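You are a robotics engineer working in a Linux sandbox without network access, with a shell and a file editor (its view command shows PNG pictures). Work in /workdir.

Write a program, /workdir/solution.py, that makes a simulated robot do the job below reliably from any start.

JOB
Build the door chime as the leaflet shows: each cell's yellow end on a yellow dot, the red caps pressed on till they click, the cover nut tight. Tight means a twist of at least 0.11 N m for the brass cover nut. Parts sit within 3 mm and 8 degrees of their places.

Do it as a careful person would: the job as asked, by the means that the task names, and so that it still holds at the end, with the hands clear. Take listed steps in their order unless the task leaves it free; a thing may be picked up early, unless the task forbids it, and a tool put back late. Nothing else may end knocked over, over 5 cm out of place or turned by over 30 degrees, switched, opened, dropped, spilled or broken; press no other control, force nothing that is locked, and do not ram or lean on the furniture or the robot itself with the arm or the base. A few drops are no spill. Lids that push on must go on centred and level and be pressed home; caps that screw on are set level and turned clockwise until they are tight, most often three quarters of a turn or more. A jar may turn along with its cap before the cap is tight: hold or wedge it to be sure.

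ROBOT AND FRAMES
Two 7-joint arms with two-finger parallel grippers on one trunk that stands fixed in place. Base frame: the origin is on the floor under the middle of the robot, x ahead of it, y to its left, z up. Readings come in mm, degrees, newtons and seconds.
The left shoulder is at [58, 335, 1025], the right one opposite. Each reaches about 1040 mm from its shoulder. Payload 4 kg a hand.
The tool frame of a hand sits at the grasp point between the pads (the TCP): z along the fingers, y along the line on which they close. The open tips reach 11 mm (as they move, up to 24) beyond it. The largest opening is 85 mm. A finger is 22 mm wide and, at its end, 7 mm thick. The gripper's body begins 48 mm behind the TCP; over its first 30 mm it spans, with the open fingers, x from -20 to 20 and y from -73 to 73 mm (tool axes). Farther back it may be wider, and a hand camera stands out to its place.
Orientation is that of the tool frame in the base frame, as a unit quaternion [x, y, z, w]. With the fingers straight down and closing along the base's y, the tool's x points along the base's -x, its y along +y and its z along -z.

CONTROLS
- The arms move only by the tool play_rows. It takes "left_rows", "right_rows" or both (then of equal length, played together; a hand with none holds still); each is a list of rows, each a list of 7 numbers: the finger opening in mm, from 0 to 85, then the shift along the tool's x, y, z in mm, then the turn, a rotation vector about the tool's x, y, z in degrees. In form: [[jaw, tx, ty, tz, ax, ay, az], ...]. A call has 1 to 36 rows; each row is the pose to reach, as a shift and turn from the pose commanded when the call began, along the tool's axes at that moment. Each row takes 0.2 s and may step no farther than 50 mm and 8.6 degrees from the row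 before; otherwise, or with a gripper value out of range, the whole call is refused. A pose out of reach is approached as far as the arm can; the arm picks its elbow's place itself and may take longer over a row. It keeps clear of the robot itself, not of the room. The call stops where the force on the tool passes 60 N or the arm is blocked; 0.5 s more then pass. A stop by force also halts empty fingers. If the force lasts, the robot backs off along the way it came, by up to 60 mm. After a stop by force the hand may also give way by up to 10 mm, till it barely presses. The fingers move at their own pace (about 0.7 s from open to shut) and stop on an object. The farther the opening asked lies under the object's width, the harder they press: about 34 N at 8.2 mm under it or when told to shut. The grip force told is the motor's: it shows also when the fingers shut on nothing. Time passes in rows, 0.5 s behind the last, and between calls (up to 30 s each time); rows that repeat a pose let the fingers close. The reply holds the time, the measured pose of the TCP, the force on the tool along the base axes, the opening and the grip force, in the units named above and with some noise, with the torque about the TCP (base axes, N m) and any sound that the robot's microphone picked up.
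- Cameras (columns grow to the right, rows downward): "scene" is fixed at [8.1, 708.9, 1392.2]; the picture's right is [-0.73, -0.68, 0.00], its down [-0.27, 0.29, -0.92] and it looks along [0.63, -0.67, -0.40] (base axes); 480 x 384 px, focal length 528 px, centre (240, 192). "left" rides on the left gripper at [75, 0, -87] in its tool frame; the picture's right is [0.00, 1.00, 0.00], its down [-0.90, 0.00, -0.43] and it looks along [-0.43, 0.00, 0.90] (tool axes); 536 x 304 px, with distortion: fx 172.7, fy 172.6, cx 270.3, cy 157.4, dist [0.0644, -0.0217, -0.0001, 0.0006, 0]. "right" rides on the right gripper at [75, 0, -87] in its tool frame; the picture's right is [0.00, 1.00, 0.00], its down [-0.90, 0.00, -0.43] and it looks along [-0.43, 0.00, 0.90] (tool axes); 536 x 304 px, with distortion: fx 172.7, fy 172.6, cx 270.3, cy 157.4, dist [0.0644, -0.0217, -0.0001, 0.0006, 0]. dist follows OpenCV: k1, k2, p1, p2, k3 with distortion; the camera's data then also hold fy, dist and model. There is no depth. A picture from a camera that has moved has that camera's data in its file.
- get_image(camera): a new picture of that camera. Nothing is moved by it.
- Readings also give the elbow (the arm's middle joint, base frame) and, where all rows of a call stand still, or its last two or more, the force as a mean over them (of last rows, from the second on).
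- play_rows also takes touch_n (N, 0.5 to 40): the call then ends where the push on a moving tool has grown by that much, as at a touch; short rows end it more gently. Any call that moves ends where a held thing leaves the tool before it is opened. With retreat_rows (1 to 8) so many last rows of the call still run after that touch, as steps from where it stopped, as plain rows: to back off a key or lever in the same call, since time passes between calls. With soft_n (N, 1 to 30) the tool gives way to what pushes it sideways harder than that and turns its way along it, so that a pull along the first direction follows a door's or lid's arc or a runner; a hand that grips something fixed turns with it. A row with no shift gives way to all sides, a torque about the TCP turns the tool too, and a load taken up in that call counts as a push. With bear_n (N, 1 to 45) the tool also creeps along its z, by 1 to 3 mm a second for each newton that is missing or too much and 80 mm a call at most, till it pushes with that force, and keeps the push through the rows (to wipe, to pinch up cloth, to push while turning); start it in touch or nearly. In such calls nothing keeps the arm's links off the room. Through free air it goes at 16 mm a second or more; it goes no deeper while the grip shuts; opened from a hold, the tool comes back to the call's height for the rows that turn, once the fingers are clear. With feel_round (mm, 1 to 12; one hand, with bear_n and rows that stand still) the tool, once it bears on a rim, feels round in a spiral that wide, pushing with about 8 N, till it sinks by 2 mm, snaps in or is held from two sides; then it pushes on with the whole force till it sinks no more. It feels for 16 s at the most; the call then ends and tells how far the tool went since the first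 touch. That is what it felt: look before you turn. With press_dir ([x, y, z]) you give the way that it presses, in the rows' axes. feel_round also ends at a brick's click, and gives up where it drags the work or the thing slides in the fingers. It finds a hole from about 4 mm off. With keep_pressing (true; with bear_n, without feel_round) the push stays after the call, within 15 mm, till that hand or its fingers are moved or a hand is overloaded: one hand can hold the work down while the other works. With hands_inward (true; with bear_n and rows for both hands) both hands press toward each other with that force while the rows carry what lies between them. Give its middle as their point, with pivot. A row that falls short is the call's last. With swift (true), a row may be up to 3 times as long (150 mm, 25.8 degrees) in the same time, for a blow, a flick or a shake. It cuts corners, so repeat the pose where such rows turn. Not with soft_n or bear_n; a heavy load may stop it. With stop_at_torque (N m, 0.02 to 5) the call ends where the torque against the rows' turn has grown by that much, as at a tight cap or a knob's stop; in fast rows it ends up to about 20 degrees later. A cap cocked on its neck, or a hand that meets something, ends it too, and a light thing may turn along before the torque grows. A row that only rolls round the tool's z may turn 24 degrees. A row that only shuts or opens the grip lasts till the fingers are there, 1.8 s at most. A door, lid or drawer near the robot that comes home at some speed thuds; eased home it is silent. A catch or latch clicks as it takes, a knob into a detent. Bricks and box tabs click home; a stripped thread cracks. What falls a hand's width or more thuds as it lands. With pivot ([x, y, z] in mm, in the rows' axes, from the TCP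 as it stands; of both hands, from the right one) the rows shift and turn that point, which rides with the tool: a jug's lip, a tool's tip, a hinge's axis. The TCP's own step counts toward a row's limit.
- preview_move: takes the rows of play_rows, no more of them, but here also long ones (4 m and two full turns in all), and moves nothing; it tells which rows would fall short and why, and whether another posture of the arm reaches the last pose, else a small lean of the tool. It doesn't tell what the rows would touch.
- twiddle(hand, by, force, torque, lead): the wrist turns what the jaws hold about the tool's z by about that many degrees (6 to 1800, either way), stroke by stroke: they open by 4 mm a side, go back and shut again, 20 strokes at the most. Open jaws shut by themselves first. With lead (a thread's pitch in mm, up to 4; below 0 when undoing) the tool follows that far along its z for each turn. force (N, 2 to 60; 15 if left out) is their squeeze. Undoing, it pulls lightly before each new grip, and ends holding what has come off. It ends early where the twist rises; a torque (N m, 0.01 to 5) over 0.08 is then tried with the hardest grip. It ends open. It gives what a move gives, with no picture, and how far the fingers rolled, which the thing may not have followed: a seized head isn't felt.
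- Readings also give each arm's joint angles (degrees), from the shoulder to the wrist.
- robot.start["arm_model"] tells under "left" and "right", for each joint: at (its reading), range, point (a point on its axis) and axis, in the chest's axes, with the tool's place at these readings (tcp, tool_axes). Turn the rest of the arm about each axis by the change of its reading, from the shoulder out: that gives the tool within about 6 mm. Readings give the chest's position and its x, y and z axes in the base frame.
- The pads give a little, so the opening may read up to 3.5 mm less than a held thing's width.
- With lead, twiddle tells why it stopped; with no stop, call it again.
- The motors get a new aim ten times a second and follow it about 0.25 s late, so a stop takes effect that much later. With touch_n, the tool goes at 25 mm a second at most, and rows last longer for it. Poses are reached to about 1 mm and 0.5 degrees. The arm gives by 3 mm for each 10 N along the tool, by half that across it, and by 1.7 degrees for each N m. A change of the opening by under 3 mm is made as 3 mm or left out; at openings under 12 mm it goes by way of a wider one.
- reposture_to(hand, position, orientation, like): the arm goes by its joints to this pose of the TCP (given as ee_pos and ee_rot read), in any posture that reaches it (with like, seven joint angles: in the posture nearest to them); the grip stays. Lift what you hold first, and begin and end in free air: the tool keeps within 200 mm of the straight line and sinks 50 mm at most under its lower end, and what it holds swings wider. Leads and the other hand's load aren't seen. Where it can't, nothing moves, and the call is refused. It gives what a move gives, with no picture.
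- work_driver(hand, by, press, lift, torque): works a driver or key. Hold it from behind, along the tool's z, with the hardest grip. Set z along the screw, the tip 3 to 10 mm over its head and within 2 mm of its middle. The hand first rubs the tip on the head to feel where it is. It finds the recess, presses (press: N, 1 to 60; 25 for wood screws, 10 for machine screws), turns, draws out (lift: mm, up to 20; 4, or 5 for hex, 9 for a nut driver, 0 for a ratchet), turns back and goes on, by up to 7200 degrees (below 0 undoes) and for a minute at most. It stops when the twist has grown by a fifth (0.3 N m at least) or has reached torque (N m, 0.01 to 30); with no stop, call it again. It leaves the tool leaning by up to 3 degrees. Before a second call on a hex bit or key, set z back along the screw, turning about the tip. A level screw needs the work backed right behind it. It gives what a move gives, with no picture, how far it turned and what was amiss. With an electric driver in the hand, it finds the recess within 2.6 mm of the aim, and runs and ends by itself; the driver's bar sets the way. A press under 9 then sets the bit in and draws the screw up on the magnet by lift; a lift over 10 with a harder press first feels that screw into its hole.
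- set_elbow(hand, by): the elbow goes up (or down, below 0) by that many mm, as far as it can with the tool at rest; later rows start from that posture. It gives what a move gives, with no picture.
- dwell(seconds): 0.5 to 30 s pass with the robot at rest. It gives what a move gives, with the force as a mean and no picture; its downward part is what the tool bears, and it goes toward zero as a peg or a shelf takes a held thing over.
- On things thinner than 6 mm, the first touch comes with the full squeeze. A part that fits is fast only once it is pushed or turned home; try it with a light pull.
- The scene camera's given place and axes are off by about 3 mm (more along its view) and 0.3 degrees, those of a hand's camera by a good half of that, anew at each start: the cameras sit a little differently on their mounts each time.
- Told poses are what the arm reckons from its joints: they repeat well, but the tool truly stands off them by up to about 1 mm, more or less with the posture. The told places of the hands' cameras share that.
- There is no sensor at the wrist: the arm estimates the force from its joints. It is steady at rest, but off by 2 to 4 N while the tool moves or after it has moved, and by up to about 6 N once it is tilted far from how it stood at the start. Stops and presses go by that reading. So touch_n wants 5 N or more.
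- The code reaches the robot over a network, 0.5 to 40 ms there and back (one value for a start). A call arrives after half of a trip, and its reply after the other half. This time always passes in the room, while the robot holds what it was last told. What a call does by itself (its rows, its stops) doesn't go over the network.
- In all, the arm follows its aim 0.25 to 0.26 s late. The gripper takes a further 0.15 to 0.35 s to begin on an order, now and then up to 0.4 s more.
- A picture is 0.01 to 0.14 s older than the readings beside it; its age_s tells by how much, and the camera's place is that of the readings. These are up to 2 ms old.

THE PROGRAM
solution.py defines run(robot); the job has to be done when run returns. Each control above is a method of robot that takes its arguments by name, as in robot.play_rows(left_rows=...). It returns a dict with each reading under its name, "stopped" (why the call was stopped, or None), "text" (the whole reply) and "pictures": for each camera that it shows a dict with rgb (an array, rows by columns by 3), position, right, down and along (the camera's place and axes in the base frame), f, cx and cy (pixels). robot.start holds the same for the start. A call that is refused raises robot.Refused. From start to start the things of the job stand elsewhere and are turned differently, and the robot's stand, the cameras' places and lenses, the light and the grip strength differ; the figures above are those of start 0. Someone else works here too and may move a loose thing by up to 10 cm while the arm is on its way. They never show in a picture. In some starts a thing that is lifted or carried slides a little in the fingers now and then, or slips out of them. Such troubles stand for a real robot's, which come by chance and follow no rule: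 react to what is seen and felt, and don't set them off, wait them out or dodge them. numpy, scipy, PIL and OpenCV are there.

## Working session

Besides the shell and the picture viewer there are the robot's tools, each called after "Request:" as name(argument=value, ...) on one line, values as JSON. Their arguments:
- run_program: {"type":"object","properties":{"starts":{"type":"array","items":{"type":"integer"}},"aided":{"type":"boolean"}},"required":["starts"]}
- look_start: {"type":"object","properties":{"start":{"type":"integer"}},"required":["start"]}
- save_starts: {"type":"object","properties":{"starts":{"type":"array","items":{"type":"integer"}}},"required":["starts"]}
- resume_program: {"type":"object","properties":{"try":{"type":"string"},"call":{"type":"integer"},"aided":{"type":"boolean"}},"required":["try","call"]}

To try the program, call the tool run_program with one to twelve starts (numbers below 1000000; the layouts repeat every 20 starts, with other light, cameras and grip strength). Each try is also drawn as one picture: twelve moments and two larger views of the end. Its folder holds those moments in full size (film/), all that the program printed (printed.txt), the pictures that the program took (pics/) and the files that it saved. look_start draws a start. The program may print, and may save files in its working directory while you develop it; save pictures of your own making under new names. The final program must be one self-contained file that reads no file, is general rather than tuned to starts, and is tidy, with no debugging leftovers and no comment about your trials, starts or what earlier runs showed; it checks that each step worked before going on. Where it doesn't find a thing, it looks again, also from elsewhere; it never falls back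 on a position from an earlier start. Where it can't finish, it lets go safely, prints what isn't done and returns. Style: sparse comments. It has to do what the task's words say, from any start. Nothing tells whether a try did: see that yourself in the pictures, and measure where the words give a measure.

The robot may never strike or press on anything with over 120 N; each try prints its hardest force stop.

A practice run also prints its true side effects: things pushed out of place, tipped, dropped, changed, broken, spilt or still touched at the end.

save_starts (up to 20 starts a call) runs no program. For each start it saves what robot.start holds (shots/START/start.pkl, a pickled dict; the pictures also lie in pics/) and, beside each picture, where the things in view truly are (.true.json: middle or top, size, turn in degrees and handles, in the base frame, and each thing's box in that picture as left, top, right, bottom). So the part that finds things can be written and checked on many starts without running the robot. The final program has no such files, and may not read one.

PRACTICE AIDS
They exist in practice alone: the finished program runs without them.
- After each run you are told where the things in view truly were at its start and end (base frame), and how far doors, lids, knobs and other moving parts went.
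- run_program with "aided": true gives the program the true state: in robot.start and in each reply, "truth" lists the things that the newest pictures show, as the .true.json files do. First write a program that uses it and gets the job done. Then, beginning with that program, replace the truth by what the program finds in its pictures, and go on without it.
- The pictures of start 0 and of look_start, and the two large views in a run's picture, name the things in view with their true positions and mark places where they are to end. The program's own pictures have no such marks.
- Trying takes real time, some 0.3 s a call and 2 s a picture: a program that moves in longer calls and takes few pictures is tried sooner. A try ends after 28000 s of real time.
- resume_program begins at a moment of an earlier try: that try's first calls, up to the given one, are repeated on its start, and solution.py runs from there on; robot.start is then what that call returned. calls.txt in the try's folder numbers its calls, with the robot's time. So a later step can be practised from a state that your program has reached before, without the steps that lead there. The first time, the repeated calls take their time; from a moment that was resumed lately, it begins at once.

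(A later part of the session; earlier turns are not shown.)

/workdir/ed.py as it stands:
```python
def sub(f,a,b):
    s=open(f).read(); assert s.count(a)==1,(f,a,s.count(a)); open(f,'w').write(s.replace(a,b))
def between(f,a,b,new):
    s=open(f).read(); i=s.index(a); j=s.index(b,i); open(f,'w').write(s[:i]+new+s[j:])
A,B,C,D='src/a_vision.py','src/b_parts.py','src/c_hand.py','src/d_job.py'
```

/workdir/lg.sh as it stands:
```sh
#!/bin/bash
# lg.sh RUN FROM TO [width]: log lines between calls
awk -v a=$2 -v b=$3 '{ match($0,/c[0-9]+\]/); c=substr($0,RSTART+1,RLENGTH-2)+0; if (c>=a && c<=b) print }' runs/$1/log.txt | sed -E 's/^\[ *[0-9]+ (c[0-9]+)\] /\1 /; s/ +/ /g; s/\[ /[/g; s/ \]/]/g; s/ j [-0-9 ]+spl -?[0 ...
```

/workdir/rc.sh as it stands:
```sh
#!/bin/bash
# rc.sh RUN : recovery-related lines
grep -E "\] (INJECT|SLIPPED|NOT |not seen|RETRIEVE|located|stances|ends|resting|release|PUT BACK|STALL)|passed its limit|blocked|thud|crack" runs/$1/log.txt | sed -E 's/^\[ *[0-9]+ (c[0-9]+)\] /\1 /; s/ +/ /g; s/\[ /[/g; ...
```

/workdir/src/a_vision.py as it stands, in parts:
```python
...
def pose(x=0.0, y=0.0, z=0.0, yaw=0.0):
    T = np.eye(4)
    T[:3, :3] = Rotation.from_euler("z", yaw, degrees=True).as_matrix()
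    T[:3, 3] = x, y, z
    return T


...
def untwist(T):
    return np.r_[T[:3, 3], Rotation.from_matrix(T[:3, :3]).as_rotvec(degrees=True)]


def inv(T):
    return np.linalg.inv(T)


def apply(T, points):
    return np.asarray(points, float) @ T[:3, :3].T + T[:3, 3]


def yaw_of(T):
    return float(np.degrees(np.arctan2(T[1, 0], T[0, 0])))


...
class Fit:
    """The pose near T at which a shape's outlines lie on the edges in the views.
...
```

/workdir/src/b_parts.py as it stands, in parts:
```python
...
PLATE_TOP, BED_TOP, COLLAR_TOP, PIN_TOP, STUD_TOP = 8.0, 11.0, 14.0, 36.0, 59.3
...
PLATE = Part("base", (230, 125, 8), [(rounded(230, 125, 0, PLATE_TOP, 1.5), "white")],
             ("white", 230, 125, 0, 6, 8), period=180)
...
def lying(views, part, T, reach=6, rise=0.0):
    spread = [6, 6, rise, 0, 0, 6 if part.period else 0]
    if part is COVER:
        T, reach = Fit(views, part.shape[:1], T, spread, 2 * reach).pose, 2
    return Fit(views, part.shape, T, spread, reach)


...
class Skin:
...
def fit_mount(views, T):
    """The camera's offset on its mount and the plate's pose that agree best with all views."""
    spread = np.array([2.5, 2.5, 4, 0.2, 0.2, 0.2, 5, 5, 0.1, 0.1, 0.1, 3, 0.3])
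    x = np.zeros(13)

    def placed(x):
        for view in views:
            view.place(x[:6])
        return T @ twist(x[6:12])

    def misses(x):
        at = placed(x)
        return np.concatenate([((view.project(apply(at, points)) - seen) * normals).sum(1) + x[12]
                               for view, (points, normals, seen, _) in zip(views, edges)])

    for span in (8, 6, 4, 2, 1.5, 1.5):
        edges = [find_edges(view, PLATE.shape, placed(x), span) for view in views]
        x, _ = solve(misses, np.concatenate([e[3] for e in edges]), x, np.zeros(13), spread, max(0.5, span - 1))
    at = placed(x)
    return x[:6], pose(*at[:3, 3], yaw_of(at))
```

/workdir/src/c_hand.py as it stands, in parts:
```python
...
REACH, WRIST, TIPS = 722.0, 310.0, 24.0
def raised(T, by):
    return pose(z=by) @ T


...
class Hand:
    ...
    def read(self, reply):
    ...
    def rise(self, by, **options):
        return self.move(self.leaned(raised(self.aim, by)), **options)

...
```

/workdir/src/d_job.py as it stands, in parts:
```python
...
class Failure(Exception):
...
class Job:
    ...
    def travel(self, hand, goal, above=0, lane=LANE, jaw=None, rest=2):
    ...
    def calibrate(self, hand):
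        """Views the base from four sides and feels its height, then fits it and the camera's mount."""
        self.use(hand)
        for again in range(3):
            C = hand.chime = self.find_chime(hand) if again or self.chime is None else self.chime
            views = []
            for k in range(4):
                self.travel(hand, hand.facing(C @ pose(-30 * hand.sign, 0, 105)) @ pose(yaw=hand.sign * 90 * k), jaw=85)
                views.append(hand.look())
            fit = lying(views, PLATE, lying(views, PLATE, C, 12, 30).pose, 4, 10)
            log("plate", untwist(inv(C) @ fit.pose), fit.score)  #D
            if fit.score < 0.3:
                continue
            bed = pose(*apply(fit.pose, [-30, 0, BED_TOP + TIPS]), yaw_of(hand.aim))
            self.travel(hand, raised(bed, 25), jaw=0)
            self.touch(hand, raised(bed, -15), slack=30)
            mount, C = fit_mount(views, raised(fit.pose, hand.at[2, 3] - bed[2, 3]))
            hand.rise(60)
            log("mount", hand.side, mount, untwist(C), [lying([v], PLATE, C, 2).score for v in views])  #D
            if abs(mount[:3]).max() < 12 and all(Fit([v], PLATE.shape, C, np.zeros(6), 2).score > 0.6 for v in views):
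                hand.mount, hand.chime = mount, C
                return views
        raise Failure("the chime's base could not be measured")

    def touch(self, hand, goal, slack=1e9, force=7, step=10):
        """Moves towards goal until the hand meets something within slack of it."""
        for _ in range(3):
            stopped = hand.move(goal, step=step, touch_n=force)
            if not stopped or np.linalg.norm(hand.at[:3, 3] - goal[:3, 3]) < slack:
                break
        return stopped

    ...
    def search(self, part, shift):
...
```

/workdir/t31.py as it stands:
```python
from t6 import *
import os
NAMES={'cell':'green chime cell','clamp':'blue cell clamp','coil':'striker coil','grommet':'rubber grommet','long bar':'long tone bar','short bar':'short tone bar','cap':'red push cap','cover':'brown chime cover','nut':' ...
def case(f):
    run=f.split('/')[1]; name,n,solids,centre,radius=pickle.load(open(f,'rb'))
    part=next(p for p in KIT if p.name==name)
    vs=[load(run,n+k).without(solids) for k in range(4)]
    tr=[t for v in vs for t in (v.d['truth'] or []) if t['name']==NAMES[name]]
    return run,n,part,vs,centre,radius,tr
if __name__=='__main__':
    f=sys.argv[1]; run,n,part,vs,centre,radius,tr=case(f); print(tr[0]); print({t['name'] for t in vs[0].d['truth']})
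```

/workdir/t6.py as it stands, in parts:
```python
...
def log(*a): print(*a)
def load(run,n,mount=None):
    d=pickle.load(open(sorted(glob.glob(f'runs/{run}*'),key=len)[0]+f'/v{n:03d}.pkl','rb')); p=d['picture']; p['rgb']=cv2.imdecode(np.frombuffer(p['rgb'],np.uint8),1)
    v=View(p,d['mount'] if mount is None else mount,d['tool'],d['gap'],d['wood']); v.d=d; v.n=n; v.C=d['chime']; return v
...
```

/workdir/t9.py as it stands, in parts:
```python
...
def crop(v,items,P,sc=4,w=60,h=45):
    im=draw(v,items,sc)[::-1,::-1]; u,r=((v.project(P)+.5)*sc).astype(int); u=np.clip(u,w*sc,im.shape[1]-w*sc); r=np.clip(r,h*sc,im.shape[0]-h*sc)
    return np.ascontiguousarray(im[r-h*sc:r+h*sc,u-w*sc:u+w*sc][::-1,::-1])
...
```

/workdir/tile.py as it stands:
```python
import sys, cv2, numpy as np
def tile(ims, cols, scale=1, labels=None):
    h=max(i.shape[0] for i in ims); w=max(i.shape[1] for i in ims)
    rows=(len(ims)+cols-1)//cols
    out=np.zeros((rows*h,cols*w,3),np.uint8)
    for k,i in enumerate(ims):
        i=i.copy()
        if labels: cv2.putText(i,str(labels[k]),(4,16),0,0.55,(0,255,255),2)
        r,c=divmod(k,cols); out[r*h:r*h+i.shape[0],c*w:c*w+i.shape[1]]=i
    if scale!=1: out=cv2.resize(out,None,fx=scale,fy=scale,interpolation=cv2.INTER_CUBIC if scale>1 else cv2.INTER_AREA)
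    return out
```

```bash
cd /workdir; for s in 1 2 5 7 0; do echo == $s; grep -E "\] (plate|mount)" runs/024_start$s/log.txt | sed -E 's/ +/ /g' | cut -c1-220; done; ./lg.sh 024_start1 0 16
```

```text
== 1
[ 22 c14] plate [-1.47 -2.05 4.49 -0. -0. 0.19] 0.26
[ 45 c25] plate [-2.36 -1.97 6.51 0. -0. -0.02] 0.25
[ 67 c36] plate [-2.18 -1.9 3.86 -0. -0. 0.17] 0.27
== 2
[ 20 c11] plate [-1.39 0.35 -0.44 -0. -0. 0. ] 0.83
[ 26 c14] mount right [-0.26 0.41 -2.8 0.02 0.16 0.07] [473.58 -86.29 905.1 -0. -0. -90.29] [0.9753521126760564, 0.9960629921259843, 0.9574468085106383, 0.9565217391304348]
[ 64 c35] plate [-0.25 -0.79 6.63 0. 0. 0.54] 0.25
[ 86 c46] plate [ 1.3 -1.83 5.49 0. -0. 0.11] 0.08
[ 107 c57] plate [ 1.86 -1.52 6.81 0. 0. 0.04] 0.29
== 5
[ 24 c13] plate [ 1.37 2.59 -7.81 0. -0. 0.04] 0.23
[ 46 c24] plate [ 1.14 2.98 -4.29 0. -0. -0.17] 0.09
[ 67 c35] plate [ 1.43 2.69 -8.41 0. -0. 0.02] 0.19
== 7
[ 23 c15] plate [-0.44 2.81 -8.9 0. 0. 0.03] 0.48
[ 30 c18] mount right [-0.51 2.64 -1.65 0.03 -0.16 -0.06] [523.31 15.88 905. 0. 0. -89.96] [0.9543859649122807, 0.9920634920634921, 0.9619377162629758, 0.9498207885304659]
[ 67 c39] plate [-1.23 -1.59 -7.32 -0. 0. 0.23] 0.22
[ 89 c50] plate [ -3.36 2.88 -10.74 -0. 0. 0.61] 0.27
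[ 111 c61] plate [ -4.85 4.45 -11.25 -0. 0. 0.34] 0.2
== 0
[ 22 c14] plate [-2.62 -7.98 8.58 -0. 0. 0.06] 0.78
[ 28 c17] mount right [ 0.62 0.21 -0.7 0.03 -0. -0.02] [571.8 -34.73 904.5 0. 0. -89.85] [0.970873786407767, 0.9734848484848485, 0.9381818181818182, 0.9477351916376306]
[ 66 c38] plate [ 0.21 1.26 0.23 0. 0. -0.1 ] 0.49
[ 71 c41] mount left [ 1.18 -0.3 2.61 0.05 0.08 0.03] [573. -35.24 904.5 0. 0. -89.99] [0.986013986013986, 0.9728682170542635, 0.9128919860627178, 0.9293286219081273]
c1 l at [400.1 399.9 1105.1] yaw 41 tilt 0.2 err [0.1 -0.1 0.4] F [-1.7 -1.1 -0.6] gap 85.1 0.1 
c2 r at [412.3 -204.1 1163.9] yaw 0 tilt 0.0 err [0. 0. 0.] F [0. -1.5 -0.2] gap 85.1 0.1 FOLLOW 
c3 r at [399.3 -69.9 1114.4] yaw 0 tilt 0.0 err [-0.7 0.1 -0.3] F [-0.1 -2. -0.3] gap 85.1 0.1 
c4 view 1 right 
c5 r at [-15.86 -75.36 209.39] yaw 0 tilt 0.1 err [0. 0. 0.] F [1.6 0.01 0.3] gap 85.1 0.0 FOLLOW 
c6 r at [30.44 -0.72 104.29] yaw -2 tilt 0.3 err [0.44 -0.72 -0.71] F [2.1 -0.59 0.2] gap 85.1 0.1 
c7 view 2 right 
c8 r at [30.15 -0.92 104.59] yaw -2 tilt 0.2 err [0. 0. 0.] F [1.6 -0.79 0.8] gap 85.1 0.0 FOLLOW 
c9 r at [30.44 0.08 105.29] yaw -92 tilt 0.1 err [0.44 0.08 0.29] F [0.7 0. -1.2] gap 85.1 0.0 
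c10 view 3 right 
c11 r at [30.04 0.88 105.19] yaw 178 tilt 0.2 err [0.04 0.88 0.19] F [0.7 0. -0.1] gap 85.1 0.1 
c12 view 4 right 
c13 r at [29.64 0.08 104.49] yaw 87 tilt 0.1 err [-0.36 0.08 -0.51] F [1.5 0.11 -0.] gap 85.1 0.1 
c14 view 5 right 
c14 plate [-1.47 -2.05 4.49 -0. -0. 0.19] 0.26
c15 r at [2.58 -45.17 167.79] yaw -109 tilt 0.1 err [-0.01 0.22 0.44] F [1.4 0.41 -0.9] gap 85.1 0.1 
c16 r at [-15.36 -76.46 208.99] yaw -0 tilt 0.3 err [0.2 -0.8 -0.1] F [2.3 0.31 -1.] gap 85.1 0.0 
```

```bash
cd /workdir; sed -n '/def calibrate/,/def touch/p' src_023/d_job.py
```

```text
    def calibrate(self, hand):
        """Feels the base's height, then fits camera mount and base to views from four sides."""
        self.use(hand)
        for again in range(3):
            hand.chime = self.find_chime(hand) if again or self.chime is None else self.chime
            bed = hand.facing(hand.chime @ pose(-30, 0, BED_TOP + TIPS))
            self.travel(hand, raised(bed, 20), jaw=0)
            self.touch(hand, raised(bed, -20), slack=35)
            C = raised(hand.chime, hand.at[2, 3] - bed[2, 3])
            views = []
            for k in range(4):
                H = hand.facing(C @ pose(-30 * hand.sign, 0, 100)) @ pose(yaw=hand.sign * 90 * k)
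                hand.move(*([] if k else [raised(hand.aim, 60)]), hand.leaned(H), jaw=85, rest=2)
                views.append(hand.look())
            mount, C = fit_mount(views, C)
            log("mount", hand.side, mount, untwist(C), [lying([v], PLATE, C, 2).score for v in views])  #D
            if abs(mount[:3]).max() < 12 and all(Fit([v], PLATE.shape, C, np.zeros(6), 2).score > 0.6 for v in views):
                hand.mount, hand.chime = mount, C
                return views
        raise Failure("the chime's base could not be measured")

    def touch(self, hand, goal, slack=1e9, force=7, step=10):
```

```bash
cd /workdir; python3 - <<'E'
from ed import *
between(D,"            fit = lying(views, PLATE, lying(views, PLATE, C, 12, 30).pose, 4, 10)","        raise Failure(\"the chime's base could not be measured\")",
'''            _, C, score = fit_mount(views, lying(views, PLATE, C, 12, 30).pose)
            log("plate", untwist(inv(hand.chime) @ C), score)  #D
            if score < 0.6:
                continue
            bed = pose(*apply(C, [-30, 0, BED_TOP + TIPS]), yaw_of(hand.aim))
            self.travel(hand, raised(bed, 25), jaw=0)
            self.touch(hand, raised(bed, -20), slack=35)
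            mount, C, score = fit_mount(views, raised(C, hand.at[2, 3] - bed[2, 3]))
            hand.rise(60)
            log("mount", hand.side, mount, untwist(C), score)  #D
            if abs(mount[:3]).max() < 12 and score > 0.6:
                hand.mount, hand.chime = mount, C
                return views
''')
sub(B,'''    """The camera's offset on its mount and the plate's pose that agree best with all views."""''','''    """The camera's offset on its mount and the plate's pose that agree best with all views, and how well."""''')
sub(B,'''    at = placed(x)
    return x[:6], pose(*at[:3, 3], yaw_of(at))''','''    at = placed(x)
    at = pose(*at[:3, 3], yaw_of(at))
    return x[:6], at, min(Fit([view], PLATE.shape, at, np.zeros(6), 2).score for view in views)''')
E
cat > t42.py <<'E'
from t6 import *
import re
for run in sorted(glob.glob('runs/024_*')):
    L=open(run+'/log.txt').read().split('\n'); last=0
    for l in L:
        m=re.search(r'view (\d+)',l)
        if m: last=int(m[1])
        if '] plate' in l:
            views=[load(run[5:],n) for n in range(last-3,last+1)]; C=views[0].C
            f=lying(views,PLATE,C,12,30); mount,C2,score=fit_mount(views,f.pose)
            out=[]
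            m2,C3,s2=fit_mount(views,raised(C2,905-C2[2,3]))
            print(run[5:],last,'rough z',round(C[2,3],1),'lying z',round(f.pose[2,3],1),'score',round(score,2),round(s2,2),'dxy',(C3-C2)[:2,3],m2[:3])
E
python3 t42.py
```

```text
024_start0 5 rough z 896.0 lying z 904.6 score 0.93 0.93 dxy [ 0. -0.] [ 0.62  0.42 -1.15]
024_start0 14 rough z 904.5 lying z 904.7 score 0.93 0.93 dxy [ 0. -0.] [ 1.18 -0.09  2.17]
024_start1 5 rough z 905.6 lying z 909.5 score 0.94 0.94 dxy [-0.    0.01] [ 1.12 -0.78 -1.22]
024_start1 10 rough z 905.7 lying z 910.0 score 0.93 0.92 dxy [-0.    0.01] [ 1.81 -1.18 -1.27]
024_start1 15 rough z 906.3 lying z 909.5 score 0.95 0.95 dxy [-0.  0.] [ 1.08 -0.9  -1.11]
024_start2 5 rough z 905.4 lying z 904.9 score 0.96 0.96 dxy [ 0. -0.] [-0.25  0.36 -2.71]
024_start2 14 rough z 905.1 lying z 909.6 score 0.92 0.92 dxy [-0.   -0.02] [-1.58 -1.46 -2.29]
024_start2 19 rough z 904.0 lying z 907.6 score 0.94 0.93 dxy [-0.   -0.01] [-1.63 -1.66 -1.77]
024_start2 24 rough z 904.4 lying z 910.4 score 0.92 0.92 dxy [-0. -0.] [-1.37 -1.23 -2.51]
024_start3 5 rough z 909.2 lying z 901.9 score 0.95 0.95 dxy [ 0.01 -0.  ] [2.83 0.53 3.64]
024_start3 14 rough z 904.7 lying z 908.6 score 0.94 0.94 dxy [-0.  0.] [ 1.6  -0.7  -2.88]
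024_start3 19 rough z 904.6 lying z 908.9 score 0.94 0.94 dxy [-0.01 -0.01] [ 1.98 -0.44 -2.87]
024_start4 5 rough z 909.4 lying z 908.6 score 0.94 0.94 dxy [ 0.   -0.01] [ 1.08 -1.31  1.88]
024_start4 14 rough z 905.0 lying z 903.4 score 0.93 0.93 dxy [-0.  0.] [-1.13  0.82  0.52]
024_start5 5 rough z 904.0 lying z 896.7 score 0.95 0.95 dxy [0.   0.02] [-0.38  2.82 -0.48]
024_start5 10 rough z 902.9 lying z 898.7 score 0.88 0.89 dxy [ 0. -0.] [-0.71  2.96 -0.93]
024_start5 15 rough z 904.0 lying z 896.1 score 0.94 0.94 dxy [ 0.   -0.02] [-0.91  2.7  -0.63]
024_start6 5 rough z 905.9 lying z 906.3 score 0.96 0.96 dxy [ 0. -0.] [-0.52 -0.56  1.46]
024_start6 14 rough z 904.9 lying z 911.2 score 0.92 0.92 dxy [ 0.01 -0.01] [ 0.83 -1.66  1.91]
024_start7 5 rough z 906.5 lying z 897.7 score 0.9 0.9 dxy [ 0.   -0.02] [-0.51  2.64 -1.65]
024_start7 14 rough z 905.0 lying z 898.0 score 0.89 0.89 dxy [-0.   -0.01] [ 1.87  1.91 -0.42]
024_start7 19 rough z 908.1 lying z 897.9 score 0.95 0.95 dxy [-0.01 -0.01] [ 2.29  1.84 -0.46]
024_start7 24 rough z 909.0 lying z 897.8 score 0.94 0.94 dxy [0.02 0.  ] [ 2.26  1.99 -0.18]
024_start8 5 rough z 907.6 lying z 900.0 score 0.96 0.96 dxy [0. 0.] [ 0.45  1.37 -1.02]
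024_start8 14 rough z 905.5 lying z 901.7 score 0.93 0.94 dxy [-0.  0.] [-0.65  0.45  1.09]
024_start9 5 rough z 903.9 lying z 898.2 score 0.94 0.94 dxy [-0.    0.01] [ 1.59  1.83 -1.6 ]
024_start9 14 rough z 905.1 lying z 909.7 score 0.94 0.94 dxy [ 0. -0.] [ 1.2  -1.19 -0.58]
```

```bash
cd /workdir; for s in 0 3; do echo == $s; ./rc.sh 024_start$s 170; done
```

```text
== 0
c150 INJECT clamp [178.63 -57.44 98.55]
c151 SLIPPED clamp
c159 located clamp 0.59 0.78 388 [514.1 -200.87 922.94] 0.81
c167 located clamp 0.61 0.86 444 [513.21 -201.78 922.68] 21.06
c167 resting 1.68 21.06 -1.11 0.74 False 0.0
c167 RETRIEVE clamp 4.27 14 4.3 1.5 0.0 10.43 0.0 [167.91 -59.59 11.47 0.06 0.8 -8.54]
c172 release 303.42 0.0 [236.64 -78.66 38.04] 110.74 0.08
c172 PUT BACK
c184 located clamp 0.58 0.86 442 [492.99 -271.06 920.72] 0.08
c184 resting -0.28 0.08 -0.11 0.87 True 0.0
c213 INJECT coil [201.91 65.84 112.54]
c214 SLIPPED coil
c222 located coil 0.28 0.43 97 [696.39 -163.09 918.63] 95.84
c230 located coil 0.3 0.47 112 [696.21 -163.88 919.45] 91.19
c230 resting -0.05 91.19 -1.07 0.23 True 248.0
c230 RETRIEVE coil 173.67 30 2.57 16.62 -7.75 10.5 0.0 [132.15 124.57 0.65 0.49 -1.94 28.3]
c236 release 39.32 31.42 [-177.48 -62.65 40.35] 64.49 0.04
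c236 PUT BACK
c250 located coil 0.25 0.46 125 [517.41 142.03 920.92] 91.33
c250 resting 1.42 91.33 -0.54 0.3 True 0.0
c250 RETRIEVE coil 6.68 62 3.0 4.0 -3.83 4.84 73.0 [-175.48 -51.86 2.08 -0.24 -1.4 160.39]
c256 release 28.22 33.56 [-194.45 -61.32 30.8] 129.37 58.19
c256 PUT BACK
c270 located coil 0.23 0.58 188 [512.72 152.75 919.16] 3.1
c270 resting -0.35 3.1 0.52 0.56 True 0.0
c339 INJECT grommet [-90.53 12.78 99.29]
c340 SLIPPED grommet
c349 located grommet 0.46 0.99 83 [599.77 66.15 918.74] 89.27
c359 located grommet 0.45 1.0 78 [601.27 65.59 919.29] 90.67
c359 resting 9.78 90.67 0.02 0.18 False 120.0
c359 RETRIEVE grommet 46.37 10 2 1.5 1.75 8.5 0.0 [-96.6 30.66 7.79 -0. -0. -176.96]
c365 release 16.7 50.91 [-175. -53.09 26.41] 23.1 0.08
c365 PUT BACK
c377 located grommet 0.24 1.0 74 [516.32 139.94 911.34] 90.48
c377 resting 1.84 90.48 -0.0 0.58 True 0.0
c377 RETRIEVE grommet 4.84 14 3.0 1.5 -3.75 8.5 73.0 [-171.6 -53.71 -0.15 0. 0. 179.46]
c383 release 20.9 50.92 [-318.91 -68.74 22.56] 132.71 57.97
c383 PUT BACK
c395 located grommet 0.34 1.0 76 [511.2 271.52 909.92] 0.33
c395 resting 0.42 0.33 0.01 1.0 True 0.0
c422 INJECT grommet [-62.14 32.05 99.55]
c423 SLIPPED grommet
c432 located grommet 0.48 0.82 59 [608.26 8.09 917.15] 0.49
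c432 resting 7.65 0.49 -0.06 0.22 False 330.95
c432 RETRIEVE grommet 215.35 14 2 3.0 5.25 5.5 0.0 [-39.17 37.1 7.65 0. 0. 89.48]
c446 located grommet 0.46 0.78 56 [608.42 8.18 916.9] 0.84
c446 resting 7.4 0.84 -0.06 0.3 False 247.11
c446 RETRIEVE grommet 217.67 14 2 4.5 5.25 4.0 0.0 [-39.27 37.02 7.4 0. 0. 89.46]
c460 located grommet 0.45 0.88 64 [608.22 8.13 916.99] 0.69
c460 resting 7.49 0.69 0.04 0.19 False 308.98
c460 RETRIEVE grommet 212.72 14 2 4.5 5.25 4.0 0.0 [-39.1 37.31 7.49 0. 0. 89.46]
c474 located grommet 0.46 0.81 60 [608.26 8. 916.8] 0.24
c474 resting 7.31 0.24 0.03 0.28 False 241.2
c474 RETRIEVE grommet 210.64 14 2 4.5 5.25 4.0 0.0 [-39.43 37.02 7.31 0. 0. 89.47]
c488 located grommet 0.43 0.86 61 [608.21 8.02 916.97] 0.4
c488 resting 7.47 0.4 0.04 0.35 False 348.76
c488 RETRIEVE grommet 226.09 14 2 3.0 5.25 5.5 0.0 [-39.21 37.06 7.47 0. 0. 89.48]
c502 located grommet 0.47 0.83 59 [608.22 8.19 916.99] 0.76
c502 resting 7.49 0.76 -0.04 0.22 False 328.09
c502 RETRIEVE grommet 217.42 14 2 4.5 5.25 4.0 0.0 [-39.21 37.12 7.49 0. 0. 89.45]
c516 located grommet 0.43 0.83 59 [608.14 8.02 916.93] 0.37
c516 resting 7.43 0.37 -0.04 0.28 False 243.31
c516 RETRIEVE grommet 216.51 14 2 4.5 5.25 4.0 0.0 [-39.27 37.09 7.43 0. 0. 89.49]
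c530 located grommet 0.45 0.78 58 [608.28 7.95 916.96] 0.74
c530 resting 7.46 0.74 -0.05 0.31 False 249.04
c530 RETRIEVE grommet 219.52 14 2 4.5 5.25 4.0 0.0 [-39.06 37.13 7.46 0. 0. 89.44]
c544 located grommet 0.45 0.81 59 [608.32 8.04 917.08] 0.34
c544 resting 7.58 0.34 0.01 0.31 False 260.14
c544 RETRIEVE grommet 245.23 14 2 3.0 0.0 5.5 0.0 [-39.22 37.13 7.58 0. 0. 164.47]
c557 located grommet 0.44 0.83 58 [608.22 7.93 916.89] 0.13
c557 resting 7.39 0.13 -0.01 0.32 False 254.92
c557 RETRIEVE grommet 242.96 14 2 3.0 -1.75 5.5 0.0 [-39.8 36.88 7.39 0. 0. -15.49]
c570 located grommet 0.46 0.8 59 [608.17 8.1 917.07] 0.42
c570 resting 7.57 0.42 0.05 0.23 False 279.42
c570 RETRIEVE grommet 241.82 14 2 3.0 5.25 5.5 0.0 [-39.08 37.03 7.57 0. 0. -15.57]
c584 located grommet 0.44 0.82 61 [608.55 8.13 916.79] 0.69
c584 resting 7.3 0.69 -0.06 0.28 False 248.54
c584 RETRIEVE grommet 213.45 14 2 4.5 5.25 4.0 0.0 [-39.03 37.23 7.3 0. 0. 89.45]
== 3
c183 INJECT coil [134.73 20.11 112.42]
c184 SLIPPED coil
c192 located coil 0.31 0.49 130 [497.92 -210.63 922.88] 24.28
c200 located coil 0.32 0.51 163 [497.95 -211.2 923.03] 24.51
c200 resting 3.33 24.51 0.06 0.4 False 0.0
c200 RETRIEVE coil 4.16 28 11.92 17.0 7.75 20.41 0.0 [126.14 24.81 -1.13 -0.09 0.08 92.85]
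c206 release 55.9 14.01 [107.86 -95. 45.74] 113.96 0.47
c206 PUT BACK
c218 located coil 0.15 0.49 160 [377.61 -186.81 917.86] 5.37
c218 resting -1.84 5.37 -0.0 0.49 True 0.0
c314 STALL grommet 0 [-0.3 -0.04 20.6] [0.2 -0.6 -0.6]
c330 INJECT long bar [93. 5.65 98.5]
c331 SLIPPED long bar
c340 located long bar 0.35 0.76 420 [468.17 -189.3 944.48] 23.95
c348 located long bar 0.7 0.82 563 [468.34 -189.47 944.42] 23.82
c348 resting 25.72 23.82 38.35 0.25 False 120.0
c348 RETRIEVE long bar 8.72 20 2.05 -1.5 0 4.26 0.0 [108.6 -3.87 37.72 0.76 19.99 -4.3]
c353 release 303.22 0.0 [243.53 15.56 36.54] 97.41 0.14
c353 PUT BACK
c365 located long bar 0.61 0.89 655 [487.17 -327.83 917.34] 0.04
c365 resting -1.36 0.04 -0.07 0.81 True 0.0
c393 INJECT short bar [240.35 -46.21 96.]
c394 SLIPPED short bar
c402 located short bar 0.67 0.92 554 [435.43 -321.39 917.92] 0.03
c410 located short bar 0.59 0.86 562 [435.65 -321.55 918.46] 0.16
c410 resting -0.24 0.16 -0.21 0.86 True 0.0
c435 INJECT cap [-126.9 -31.43 97.86]
c436 SLIPPED cap
c444 ends [np.float64(-0.02689640313263968), np.float64(0.0)]
c444 located cap 0.25 0.77 60 [449.34 29.47 918.95] 0.09
c452 ends [np.float64(-0.043517407933277866), np.float64(0.0)]
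c452 located cap 0.43 0.95 80 [449. 29.65 918.7] 0.89
c452 resting 8.0 0.89 -0.09 0.25 False 120.0
c452 RETRIEVE cap 0.92 14 2 1.5 0.0 9.0 0.0 [-112.11 -23.82 8. 0. 0. 73.5]
c457 release 18.61 45.35 [-175. -54.82 25.4] 49.75 0.11
c457 PUT BACK
c469 ends [np.float64(-0.02621051299092848), np.float64(0.0)]
c469 located cap 0.4 0.99 79 [417.68 89.33 910.86] 0.86
c469 resting 0.16 0.86 -0.1 0.99 True 0.0
c517 INJECT cap [-227.18 -89.98 98.11]
c518 SLIPPED cap
c526 ends [np.float64(-0.02579437586095134), np.float64(0.0)]
c526 located cap 0.25 0.82 55 [386.96 132.44 910.75] 0.92
c534 ends [np.float64(-0.03335928116383396), np.float64(0.0)]
c534 located cap 0.4 0.95 74 [386.52 132.27 911.13] 0.79
c534 resting 0.43 0.79 -0.1 0.94 True 0.0
c608 INJECT nut [89.81 37.84 99.83]
c609 SLIPPED nut
c617 located nut 0.32 0.27 43 [505.61 -156.14 962.34] 36.51
c645 located nut 0.43 0.23 38 [498.68 -155.17 963.02] 15.01
c662 located nut 0.21 0.29 48 [498.7 -155.69 957.81] 33.13
c672 located nut 0.26 0.09 14 [420.17 340.06 923.58] 14.32
c710 located nut 0.54 0.28 47 [501.97 -158.24 959.7] 10.71
c737 located nut 0.13 0.12 11 [419.39 342.26 924.69] 2.91
c775 located nut 0.12 0.09 9 [483.86 -204. 917.26] 45.81
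c792 located nut 0.43 0.2 38 [497.91 -154.14 960.11] 19.37
c802 located nut 0.47 0.08 14 [420.41 343.36 921.74] 1.7
```

```bash
cd /workdir; for s in 4 6; do echo == $s; ./rc.sh 024_start$s 170 | head -32; done
```

```text
== 4
c147 INJECT clamp [115.03 -32.16 99.01]
c148 SLIPPED clamp
c156 located clamp 0.34 0.67 339 [432.3 -241.5 925.77] 67.26
c164 located clamp 0.35 0.6 311 [430.87 -240.18 922.65] 49.47
c164 resting 1.15 49.47 2.75 0.3 False 0.0
c164 RETRIEVE clamp 48.14 9 8.94 1.5 -19.75 13.49 48.0 [107.54 -43.11 9.41 -0.13 -1.99 -7.48]
c169 release 385.52 0.0 [254.71 -46.56 39.02] 274.59 48.03
c169 PUT BACK
c174 PUT BACK
== 6
c54 INJECT cell [-168.21 43.88 99.29]
c55 SLIPPED cell
c63 located cell 0.5 0.71 141 [476. 136.18 911.02] 0.03
c71 located cell 0.52 0.81 157 [475.97 136.19 910.86] 0.87
c71 resting -1.74 0.87 -0.38 0.68 True 120.0
c71 RETRIEVE cell 21.39 14.2 2.0 9.5 0.0 0.6 0.0 [-123.33 52.19 -1.14 -0.68 0.68 90.31]
c84 located cell 0.55 0.68 133 [476.1 137.1 910.78] 0.16
c84 resting -1.82 0.16 -0.07 0.56 False 120.0
c84 RETRIEVE cell 20.95 14.2 2.0 9.5 0.0 0.6 0.0 [-122.63 53.11 -1.22 -0.12 0.12 90.61]
c98 located cell 0.54 0.74 143 [476.31 137. 910.94] 1.91
c98 resting -1.67 1.91 -0.83 0.6 False 120.0
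c98 RETRIEVE cell 29.77 14.2 2.0 9.5 -12.5 0.6 0.0 [-122.49 52.79 -1.06 -1.52 1.49 91.25]
c112 located cell 0.55 0.77 150 [476.25 137.15 910.74] 1.23
c112 resting -1.86 1.23 -0.54 0.61 False 120.0
c112 RETRIEVE cell 25.44 14.2 2.0 9.5 -12.5 0.6 0.0 [-122.53 53.19 -1.26 -0.98 0.96 91.09]
c126 located cell 0.55 0.7 138 [476.3 137.19 911.21] 0.16
c126 resting -1.39 0.16 -0.07 0.61 False 120.0
c126 RETRIEVE cell 25.23 14.2 2.0 9.5 6.25 0.6 0.0 [-122.85 53.17 -0.79 -0.12 0.12 91.23]
c140 located cell 0.55 0.73 141 [476.13 137.1 910.64] 0.9
c140 resting -1.96 0.9 -0.39 0.59 False 120.0
c140 RETRIEVE cell 30.75 14.2 2.0 9.5 -12.5 0.6 0.0 [-122.52 53.05 -1.36 -0.71 0.7 90.42]
c154 located cell 0.55 0.67 132 [476.06 137.16 911.35] 2.29
c154 resting -1.26 2.29 -1.0 0.6 False 120.0
c154 RETRIEVE cell 23.98 14.2 2.0 9.5 0.0 0.6 0.0 [-122.87 52.72 -0.65 -1.83 1.78 91.48]
c168 located cell 0.55 0.73 141 [476.14 137.13 910.69] 0.51
c168 resting -1.92 0.51 -0.22 0.54 False 120.0
c168 RETRIEVE cell 26.67 14.2 2.0 9.5 6.25 0.6 0.0 [-122.67 53.06 -1.31 -0.4 0.4 90.79]
c182 located cell 0.55 0.73 143 [475.98 136.92 910.94] 0.39
c182 resting -1.66 0.39 -0.17 0.62 False 120.0
c182 RETRIEVE cell 23.45 14.2 2.0 9.5 -6.25 0.6 0.0 [-122.55 52.93 -1.06 -0.31 0.3 90.81]
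c196 located cell 0.55 0.74 144 [476.17 137.01 910.9] 1.17
c196 resting -1.7 1.17 -0.51 0.62 False 120.0
```

```bash
cd /workdir; for s in 8 9; do echo == $s; ./rc.sh 024_start$s 150 | grep -v ends | grep -v "PUT BACK"| head -64; done
```

```text
== 8
c57 SLIPPED cell
c65 located cell 0.54 0.76 151 [570.38 179.03 918.06] 1.85
c65 resting 0.46 1.85 0.8 0.74 True 0.0
c117 SLIPPED cell
c125 located cell 0.55 0.8 161 [573.86 219.46 920.18] 0.45
c125 resting 2.58 0.45 0.2 0.63 True 0.0
c197 INJECT coil [111.13 1.94 112.79]
c198 SLIPPED coil
c206 located coil 0.26 0.21 59 [524.98 -127.7 927.29] 21.29
c234 located coil 0.4 0.44 137 [520.11 -128.27 935.04] 12.21
c244 located coil 0.35 0.5 163 [524.23 -130.58 934.86] 20.71
c244 resting 14.37 20.71 -5.06 0.23 False 0.0
c244 RETRIEVE coil 8.94 28 10.09 17.0 7.75 18.85 0.0 [99.43 -2.82 10.94 -5.18 -8.42 -63.03]
c249 release 53.97 14.66 [132.63 -95. 41.26] 114.44 0.05
c261 located coil 0.17 0.48 154 [430.74 -161.86 918.45] 5.34
c261 resting -2.04 5.34 -0.14 0.5 True 0.0
c347 INJECT grommet [-91.96 28.72 99.43]
c348 SLIPPED grommet
c356 located grommet 0.44 0.97 73 [572.53 48.94 917.94] 0.69
c364 located grommet 0.53 1.0 80 [572.64 48.54 918.01] 0.23
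c364 resting 7.91 0.23 0.0 0.25 False 120.0
c364 RETRIEVE grommet 4.63 14 2 1.5 0.0 7.0 0.0 [-81. 49.21 7.52 0. 0. 134.96]
c369 release 14.8 57.84 [-275. -54.98 25.99] 12.83 0.15
c381 located grommet 0.37 1.0 76 [469.97 240.97 910.02] 0.3
c381 resting -0.08 0.3 0.02 1.0 True 0.0
c491 INJECT cap [-274.87 -17.68 98.51]
c492 SLIPPED cap
c500 located cap 0.37 0.93 79 [508.88 223.44 910.72] 1.62
c508 located cap 0.42 0.97 78 [508.89 223.21 911.69] 0.89
c508 resting 0.59 0.89 -0.09 0.88 True 0.0
c537 INJECT cap [-168.05 44.33 100.46]
c538 SLIPPED cap
c546 located cap 0.45 0.81 64 [571.67 105.86 911.68] 0.38
c546 resting 0.57 0.38 -0.02 0.78 True 0.0
c597 INJECT nut [158.38 -20.72 99.24]
c598 SLIPPED nut
c606 located nut 0.19 0.21 38 [462.4 -162.3 911.62] 3.8
c619 not seen
c631 not seen
c643 not seen
== 9
c168 INJECT coil [176.83 43.99 113.07]
c169 SLIPPED coil
c179 located coil 0.34 0.44 113 [475.91 -276.53 921.54] 81.96
c187 located coil 0.35 0.47 129 [475.84 -275.22 922.84] 68.65
c187 resting 2.75 68.65 -0.25 0.26 False 0.0
c187 RETRIEVE coil 44.45 30 10.14 17.0 0.0 18.5 0.0 [140.66 52.82 -0.76 -0.17 0.45 42.35]
c192 release 40.61 20.93 [-249.86 -95. 41.06] 149.15 0.27
c205 located coil 0.23 0.5 133 [327.71 113.96 920.16] 91.34
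c205 resting 0.07 91.34 -0.22 0.25 True 0.0
c205 RETRIEVE coil 12.23 62 3.0 4.0 3.83 4.85 73.0 [-248.83 -94.37 0.72 -0.32 0.33 -91.96]
c210 release 34.96 28.08 [-225. -98.79 23.16] 238.07 58.29
c223 located coil 0.2 0.65 208 [330.31 90.44 919.08] 4.79
c223 resting -1.02 4.79 -0.57 0.55 True 0.0
c256 STALL grommet 0 [0.73 0.9 19.7] [1. -0.6 -0.1]
c296 STALL grommet 0 [0.65 0.62 19.6] [-0.7 -0.1 -1.3]
c310 INJECT grommet [-132.13 1.38 97.69]
c311 SLIPPED grommet
c319 located grommet 0.46 0.99 80 [426.9 32.18 909.15] 1.59
c327 located grommet 0.4 1.0 76 [426.92 31.66 909.04] 0.29
c327 resting -1.06 0.29 0.0 1.0 True 0.0
c353 INJECT long bar [57.88 5.02 99.11]
c354 SLIPPED long bar
c362 located long bar 0.85 0.62 466 [453.99 -185.29 932.07] 6.96
c370 located long bar 0.85 0.62 464 [454.13 -185.24 932.54] 6.75
c370 resting 13.44 6.75 -11.17 0.3 False 223.04
c370 RETRIEVE long bar 15.58 20 2.01 0.0 -20 2.55 0.0 [56.19 32.68 25.43 -0.23 -6.75 -3.94]
c375 release 303.06 0.0 [233.73 19.74 36.77] 86.61 0.11
c387 located long bar 0.7 0.66 477 [442.5 -389.31 916.55] 0.45
c387 resting -2.55 0.45 0.75 0.54 True 0.0
c454 INJECT cap [-61.13 -24.13 98.76]
c455 SLIPPED cap
c463 located cap 0.27 0.44 41 [405.16 -71.99 927.88] 89.44
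c471 located cap 0.38 0.58 52 [405.8 -72.52 929.23] 87.86
c471 resting 18.13 87.86 0.02 0.19 False 331.91
c471 RETRIEVE cap 160.55 14 3.0 9.0 4.5 1.0 73.0 [-57.1 -14.19 17.13 0. 0. 38.59]
c484 located cap 0.38 0.55 48 [406.2 -72.39 928.54] 89.18
c484 resting 17.44 89.18 -0.01 0.17 False 357.18
c484 RETRIEVE cap 160.95 14 3.0 9.0 4.5 1.0 73.0 [-57.13 -14.93 16.44 0. 0. 51.]
c498 located cap 0.4 0.56 49 [406.05 -72.21 928.6] 89.57
c498 resting 17.5 89.57 0.01 0.16 False 295.82
c498 RETRIEVE cap 174.36 14 3.0 9.0 4.5 1.0 73.0 [-57.22 -14.87 16.5 0. 0. 41.53]
c512 located cap 0.39 0.62 55 [406.59 -72.46 928.21] 89.34
c512 resting 17.11 89.34 -0.0 0.15 False 222.62
c512 RETRIEVE cap 171.17 14 3.0 9.0 1.5 1.0 73.0 [-57.28 -14.6 16.11 0. 0. 57.46]
c526 located cap 0.4 0.62 55 [406.23 -72.58 929.27] 88.99
c526 resting 18.17 88.99 0.01 0.15 False 262.53
c526 RETRIEVE cap 177.93 12 2 7.5 -3.5 2.5 0.0 [-57. -15.23 17.17 0. 0. -49.26]
c539 located cap 0.39 0.59 52 [406.4 -72.65 928.6] 88.92
c539 resting 17.5 88.92 -0.01 0.2 False 310.63
c539 RETRIEVE cap 177.35 14 3.0 9.0 4.5 1.0 73.0 [-56.93 -15.06 16.5 0. 0. 54.45]
c552 located cap 0.4 0.55 48 [406.36 -72.56 928.59] 89.4
c552 resting 17.49 89.4 -0.0 0.21 False 303.31
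c552 RETRIEVE cap 170.89 14 3.0 9.0 4.5 1.0 73.0 [-56.95 -14.69 16.49 0. 0. 55.08]
c566 located cap 0.38 0.58 51 [406.32 -72.53 929.02] 89.25
c566 resting 17.92 89.25 0.01 0.15 False 324.49
c566 RETRIEVE cap 197.31 12 2 9.0 -5.25 1.0 0.0 [-57.15 -14.56 16.92 0. 0. -49.45]
c579 located cap 0.38 0.52 45 [406.83 -72.3 928.2] 1.86
c579 resting 17.1 1.86 0.19 0.14 False 219.13
c579 RETRIEVE cap 123.12 14 2 9.0 -5.25 1.5 0.0 [-57.38 -14.04 17.1 0. 0. 89.32]
c593 located cap 0.38 0.57 50 [407.64 -71.64 928.] 92.34
c593 resting 16.9 92.34 -0.0 0.16 False 226.64
c593 RETRIEVE cap 160.81 14 3.0 9.0 0.0 1.0 73.0 [-58.1 -13.51 15.9 0. 0. 0.38]
c607 located cap 0.34 0.57 50 [407.67 -73.19 925.98] 88.64
c607 resting 14.89 88.64 -0.01 0.22 False 346.61
```

```bash
cd /workdir; ./lg.sh 024_start4 164 182 210; ./lg.sh 024_start6 71 80 200; cat t9.py; cat t34.py | head -30
```

```text
c164 view 35 right stray clamp
c164 chime [-1.84 -0.38 0.] 0.84 150 [0.17 0.1 0.08] 0.02
c164 located clamp 0.35 0.6 311 [430.87 -240.18 922.65] 49.47
c164 resting 1.15 49.47 2.75 0.3 False 0.0
c164 RETRIEVE clamp 48.14 9 8.94 1.5 -19.75 13.49 48.0 [107.54 -43.11 9.41 -0.13 -1.99 -7.48]
c165 r at [87.58 -40.28 71.5] yaw -97 tilt 2.0 err [0.49 0.15 0.3] F [2.11 1.89 1.1] gap 22.9 0.1 
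c166 r at [86.28 -40.87 52.8] yaw -97 tilt 2.0 err [-0.81 -0.45 -0.4] F [0.61 2.1 0.1] gap 22.9 0.2 
c167 r at [86.59 -39.57 40.3] yaw -97 tilt 1.9 err [-0.51 0.85 6.09] F [1.4 -0. 2.7] gap 22.9 0.1 {tn: 7} row 7 : TOUCH
c168 r at [86.98 -39.97 39.5] yaw -97 tilt 1.9 err [0.4 -0.4 -0.8] F [1.5 0.4 0.9] gap 8.7 24.9 
c169 r at [87.48 -40.18 51.6] yaw -97 tilt 1.9 err [0.7 -0.4 -0.3] F [-0.4 1.2 0.4] gap 8.7 24.4 
c169 release 385.52 0.0 [254.71 -46.56 39.02] 274.59 48.03
c169 PUT BACK
c170 r at [240.76 -46.85 118.5] yaw 95 tilt 43.3 err [-0.13 -0.04 0.57] F [4.21 1.99 -0.8] gap 8.7 25.0 
c171 r at [246.36 -47.07 118.9] yaw 89 tilt 44.1 err [-11.61 0.5 59.88] F [4.4 -0.21 0.7] gap 8.7 24.9 
c172 r at [246.26 -47.27 122.] yaw 89 tilt 43.7 err [-11.71 0.3 62.98] F [4.1 0.79 1.7] gap 8.7 24.9 {tn: 15} 
c173 r at [246.16 -47.46 124.4] yaw 89 tilt 43.3 err [75.03 -2.39 -67.02] F [4.5 -0.41 1.7] gap 8.7 24.8 {tn: 20} 
c174 r at [246.06 -47.56 126.4] yaw 89 tilt 43.3 err [-11.91 0. 67.38] F [4.9 0.08 1.2] gap 8.7 24.8 {tn: 15} 
c174 PUT BACK
c175 r at [92.18 -40.69 118.6] yaw -103 tilt 2.3 err [-0.48 -0.44 0.37] F [2.6 -1.41 2.] gap 8.7 24.9 
c176 r at [87.28 -40.18 59.5] yaw -98 tilt 1.6 err [0.3 -0.2 0.] F [2. -0.11 0.2] gap 8.7 25.3 
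c177 r at [87.08 -39.77 39.3] yaw -97 tilt 1.9 err [0.1 0.2 4.8] F [-0.5 0.2 2.1] gap 8.7 25.0 {tn: 7} row 9 : TOUCH
c178 r at [87.08 -40.17 39.4] yaw -97 tilt 1.9 err [-0. -0.4 0.1] F [-0.4 -0.2 1.2] gap 20.9 0.0 
c179 r at [87.08 -40.37 75.8] yaw -97 tilt 1.9 err [-0. -0.4 -0.04] F [0.5 1. 0.6] gap 21.2 0.0 
c180 r at [87.18 -40.48 75.8] yaw -97 tilt 1.9 err [0. 0. 0.] F [0.6 1.1 0.6] gap 21.2 0.0 FOLLOW 
c181 r at [310.38 -73.36 200.1] yaw -60 tilt 0.1 err [0.61 1.2 0.2] F [2.7 -0.91 -0.1] gap 21.2 0.1 
c71 view 27 left stray cell
c71 chime [1.13 0.48 -0.25] 0.78 87 [0.23 0.16 0.12] 0.01
c71 located cell 0.52 0.81 157 [475.97 136.19 910.86] 0.87
c71 resting -1.74 0.87 -0.38 0.68 True 120.0
c71 RETRIEVE cell 21.39 14.2 2.0 9.5 0.0 0.6 0.0 [-123.33 52.19 -1.14 -0.68 0.68 90.31]
c72 l at [-123.62 53. 58.5] yaw 0 tilt 0.9 err [0.09 0.53 0.04] F [2.4 -1.59 1.6] gap 20.9 0.1 
c73 l at [-124.02 52.1 40.] yaw 0 tilt 0.9 err [-0.31 -0.37 -0.46] F [1.21 -2.1 1.7] gap 20.9 0.1 
c74 l at [-122.92 52.51 37.3] yaw 0 tilt 0.9 err [0.79 0.03 5.54] F [0.51 -2.7 1.9] gap 20.9 0.0 {tn: 7} row 3 : TOUCH
c75 l at [-122.82 52.61 37.3] yaw 0 tilt 0.8 err [0.1 0.1 0.] F [0.61 -2.4 1.6] gap 24.0 0.0 
c76 l at [-122.82 52.31 71.6] yaw 0 tilt 0.8 err [0.05 -0.25 0.1] F [1.51 -2.6 -0.1] gap 24.0 0.1 
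c77 l at [-121.55 29.61 112.] yaw 4 tilt 0.2 err [0.14 0.39 0.1] F [0.51 -1.7 -0.7] gap 85.1 0.1 
c78 view 28 left stray cell
c79 l at [-108. 44.65 111.6] yaw 94 tilt 0.4 err [-0.16 -0.63 -0.3] F [-0.3 -1.4 1.4] gap 85.1 0.0 
c80 view 29 left stray cell
from t6 import *
def crop(v,items,P,sc=4,w=60,h=45):
    im=draw(v,items,sc)[::-1,::-1]; u,r=((v.project(P)+.5)*sc).astype(int); u=np.clip(u,w*sc,im.shape[1]-w*sc); r=np.clip(r,h*sc,im.shape[0]-h*sc)
    return np.ascontiguousarray(im[r-h*sc:r+h*sc,u-w*sc:u+w*sc][::-1,::-1])
if __name__=='__main__':
  ims=[]
  for run,n,part,c in [('007_start14',17,CELL,(626,150)),('007_start14',15,CELL,(626,150)),('007_start6',17,CELL,(460,250)),('007_start14',9,COVER,(783,-325)),('007_start14',7,COVER,(783,-325)),('007_start14',9,COIL,(660,-245)),('007_start14',8,COIL,(660,-245)),('007_start6',9,COIL,(520,-225)),('007_start14',9,NUT,(660,-380)),('007_start14',8,NUT,(660,-380)),('007_start6',6,NUT,(332,-52)),('007_start6',2,NUT,(332,-52))]:
    v=load(run,n); cs=candidates(v,part,np.r_[c,905.+part.rests[0]],100 if part is CELL else 40); items=[]
    for T in cs:
        f=lying([v],part,T,4); m=[round(share(v,a,apply(T,p)),2) for a,p in part.marks]
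        print(run,n,part.name,T[:2,3],round(yaw_of(T)),m,'->',f.pose[:2,3],round(yaw_of(f.pose)),round(f.score,2))
        if all(x>.4 for x in m): items.append((part.shape,f.pose))
    P=np.r_[c,915.]; ims.append(crop(v,items,P,w=58))
    l=v.rgb.copy(); v.rgb=np.dstack([likeness(v.colour,part.patch[0])*255]*3); ims.append(crop(v,[],P,w=58))
  cv2.imwrite('mine/o.png',tile(ims,6,0.7))
from t31 import *
from t9 import crop
sc,w,h=map(int,sys.argv[1:4]); ims=[]
for f in sys.argv[4:]:
    run,n,part,vs,centre,radius,tr=case('runs/023_start'+f+'.pkl'); t=min(tr,key=lambda t:np.linalg.norm(np.array(t['centre'])-centre))
    for v in vs: ims.append(crop(v,[],np.array(t['centre']),sc=sc,w=w,h=h))
cv2.imwrite('mine/o.png',tile(ims,4))
```

```bash
cd /workdir; cat t31.py; cat > t43.py <<'E'
# crops of the four views of inspections: t43.py SC W H RUN/iNNN x y z ...
from t6 import *
from t9 import crop
sc,w,h=map(int,sys.argv[1:4]); ims=[]; a=sys.argv[4:]
for k in range(0,len(a),4):
    run,n=a[k].split('/'); n=int(n); P=np.array(list(map(float,a[k+1:k+4])))
    for i in range(4): ims.append(crop(load(run,n+i),[],P,sc=sc,w=w,h=h))
cv2.imwrite('mine/o.png',tile(ims,4))
E
ls runs/024_start{0,3,4,6,8,9}/i*.pkl | tr '\n' ' ' | sed 's/runs\/024_//g'
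```

```text
from t6 import *
import os
NAMES={'cell':'green chime cell','clamp':'blue cell clamp','coil':'striker coil','grommet':'rubber grommet','long bar':'long tone bar','short bar':'short tone bar','cap':'red push cap','cover':'brown chime cover','nut':'brass cover nut'}
def case(f):
    run=f.split('/')[1]; name,n,solids,centre,radius=pickle.load(open(f,'rb'))
    part=next(p for p in KIT if p.name==name)
    vs=[load(run,n+k).without(solids) for k in range(4)]
    tr=[t for v in vs for t in (v.d['truth'] or []) if t['name']==NAMES[name]]
    return run,n,part,vs,centre,radius,tr
if __name__=='__main__':
    f=sys.argv[1]; run,n,part,vs,centre,radius,tr=case(f); print(tr[0]); print({t['name'] for t in vs[0].d['truth']})
start0/i028.pkl start0/i032.pkl start0/i036.pkl start0/i043.pkl start0/i047.pkl start0/i051.pkl start0/i055.pkl start0/i066.pkl start0/i070.pkl start0/i074.pkl start0/i078.pkl start0/i085.pkl start0/i089.pkl start0/i093.pkl start0/i097.pkl start0/i101.pkl start0/i105.pkl start0/i109.pkl start0/i113.pkl start0/i117.pkl start0/i121.pkl start0/i125.pkl start0/i129.pkl start3/i035.pkl start3/i039.pkl start3/i043.pkl start3/i058.pkl start3/i062.pkl start3/i066.pkl start3/i073.pkl start3/i077.pkl start3/i084.pkl start3/i088.pkl start3/i092.pkl start3/i101.pkl start3/i105.pkl start3/i117.pkl start3/i130.pkl start3/i134.pkl start3/i138.pkl start3/i142.pkl start3/i146.pkl start3/i159.pkl start3/i163.pkl start3/i167.pkl start3/i171.pkl start3/i175.pkl start3/i188.pkl start3/i192.pkl start3/i196.pkl start3/i200.pkl start3/i204.pkl start4/i028.pkl start4/i032.pkl start6/i020.pkl start6/i024.pkl start6/i028.pkl start6/i032.pkl start6/i036.pkl start6/i040.pkl start6/i044.pkl start6/i048.pkl start6/i052.pkl start6/i056.pkl start6/i060.pkl start6/i064.pkl start8/i020.pkl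 start8/i029.pkl start8/i040.pkl start8/i053.pkl start8/i057.pkl start8/i061.pkl start8/i074.pkl start8/i078.pkl start8/i082.pkl start8/i097.pkl start8/i101.pkl start8/i108.pkl start8/i118.pkl start9/i030.pkl start9/i034.pkl start9/i038.pkl start9/i042.pkl start9/i055.pkl start9/i059.pkl start9/i066.pkl start9/i070.pkl start9/i074.pkl start9/i085.pkl start9/i089.pkl start9/i093.pkl start9/i097.pkl start9/i101.pkl start9/i105.pkl start9/i109.pkl start9/i113.pkl start9/i117.pkl start9/i121.pkl start9/i125.pkl start9/i129.pkl 
```

```bash
cd /workdir; python3 t43.py 4 45 34 024_start3/117 502 -156 963  024_start8/118 462 -162 912  024_start6/24 476 137 912  024_start9/89 406 -72 927  024_start4/32 431 -239 922
```

```text
(no output)
```

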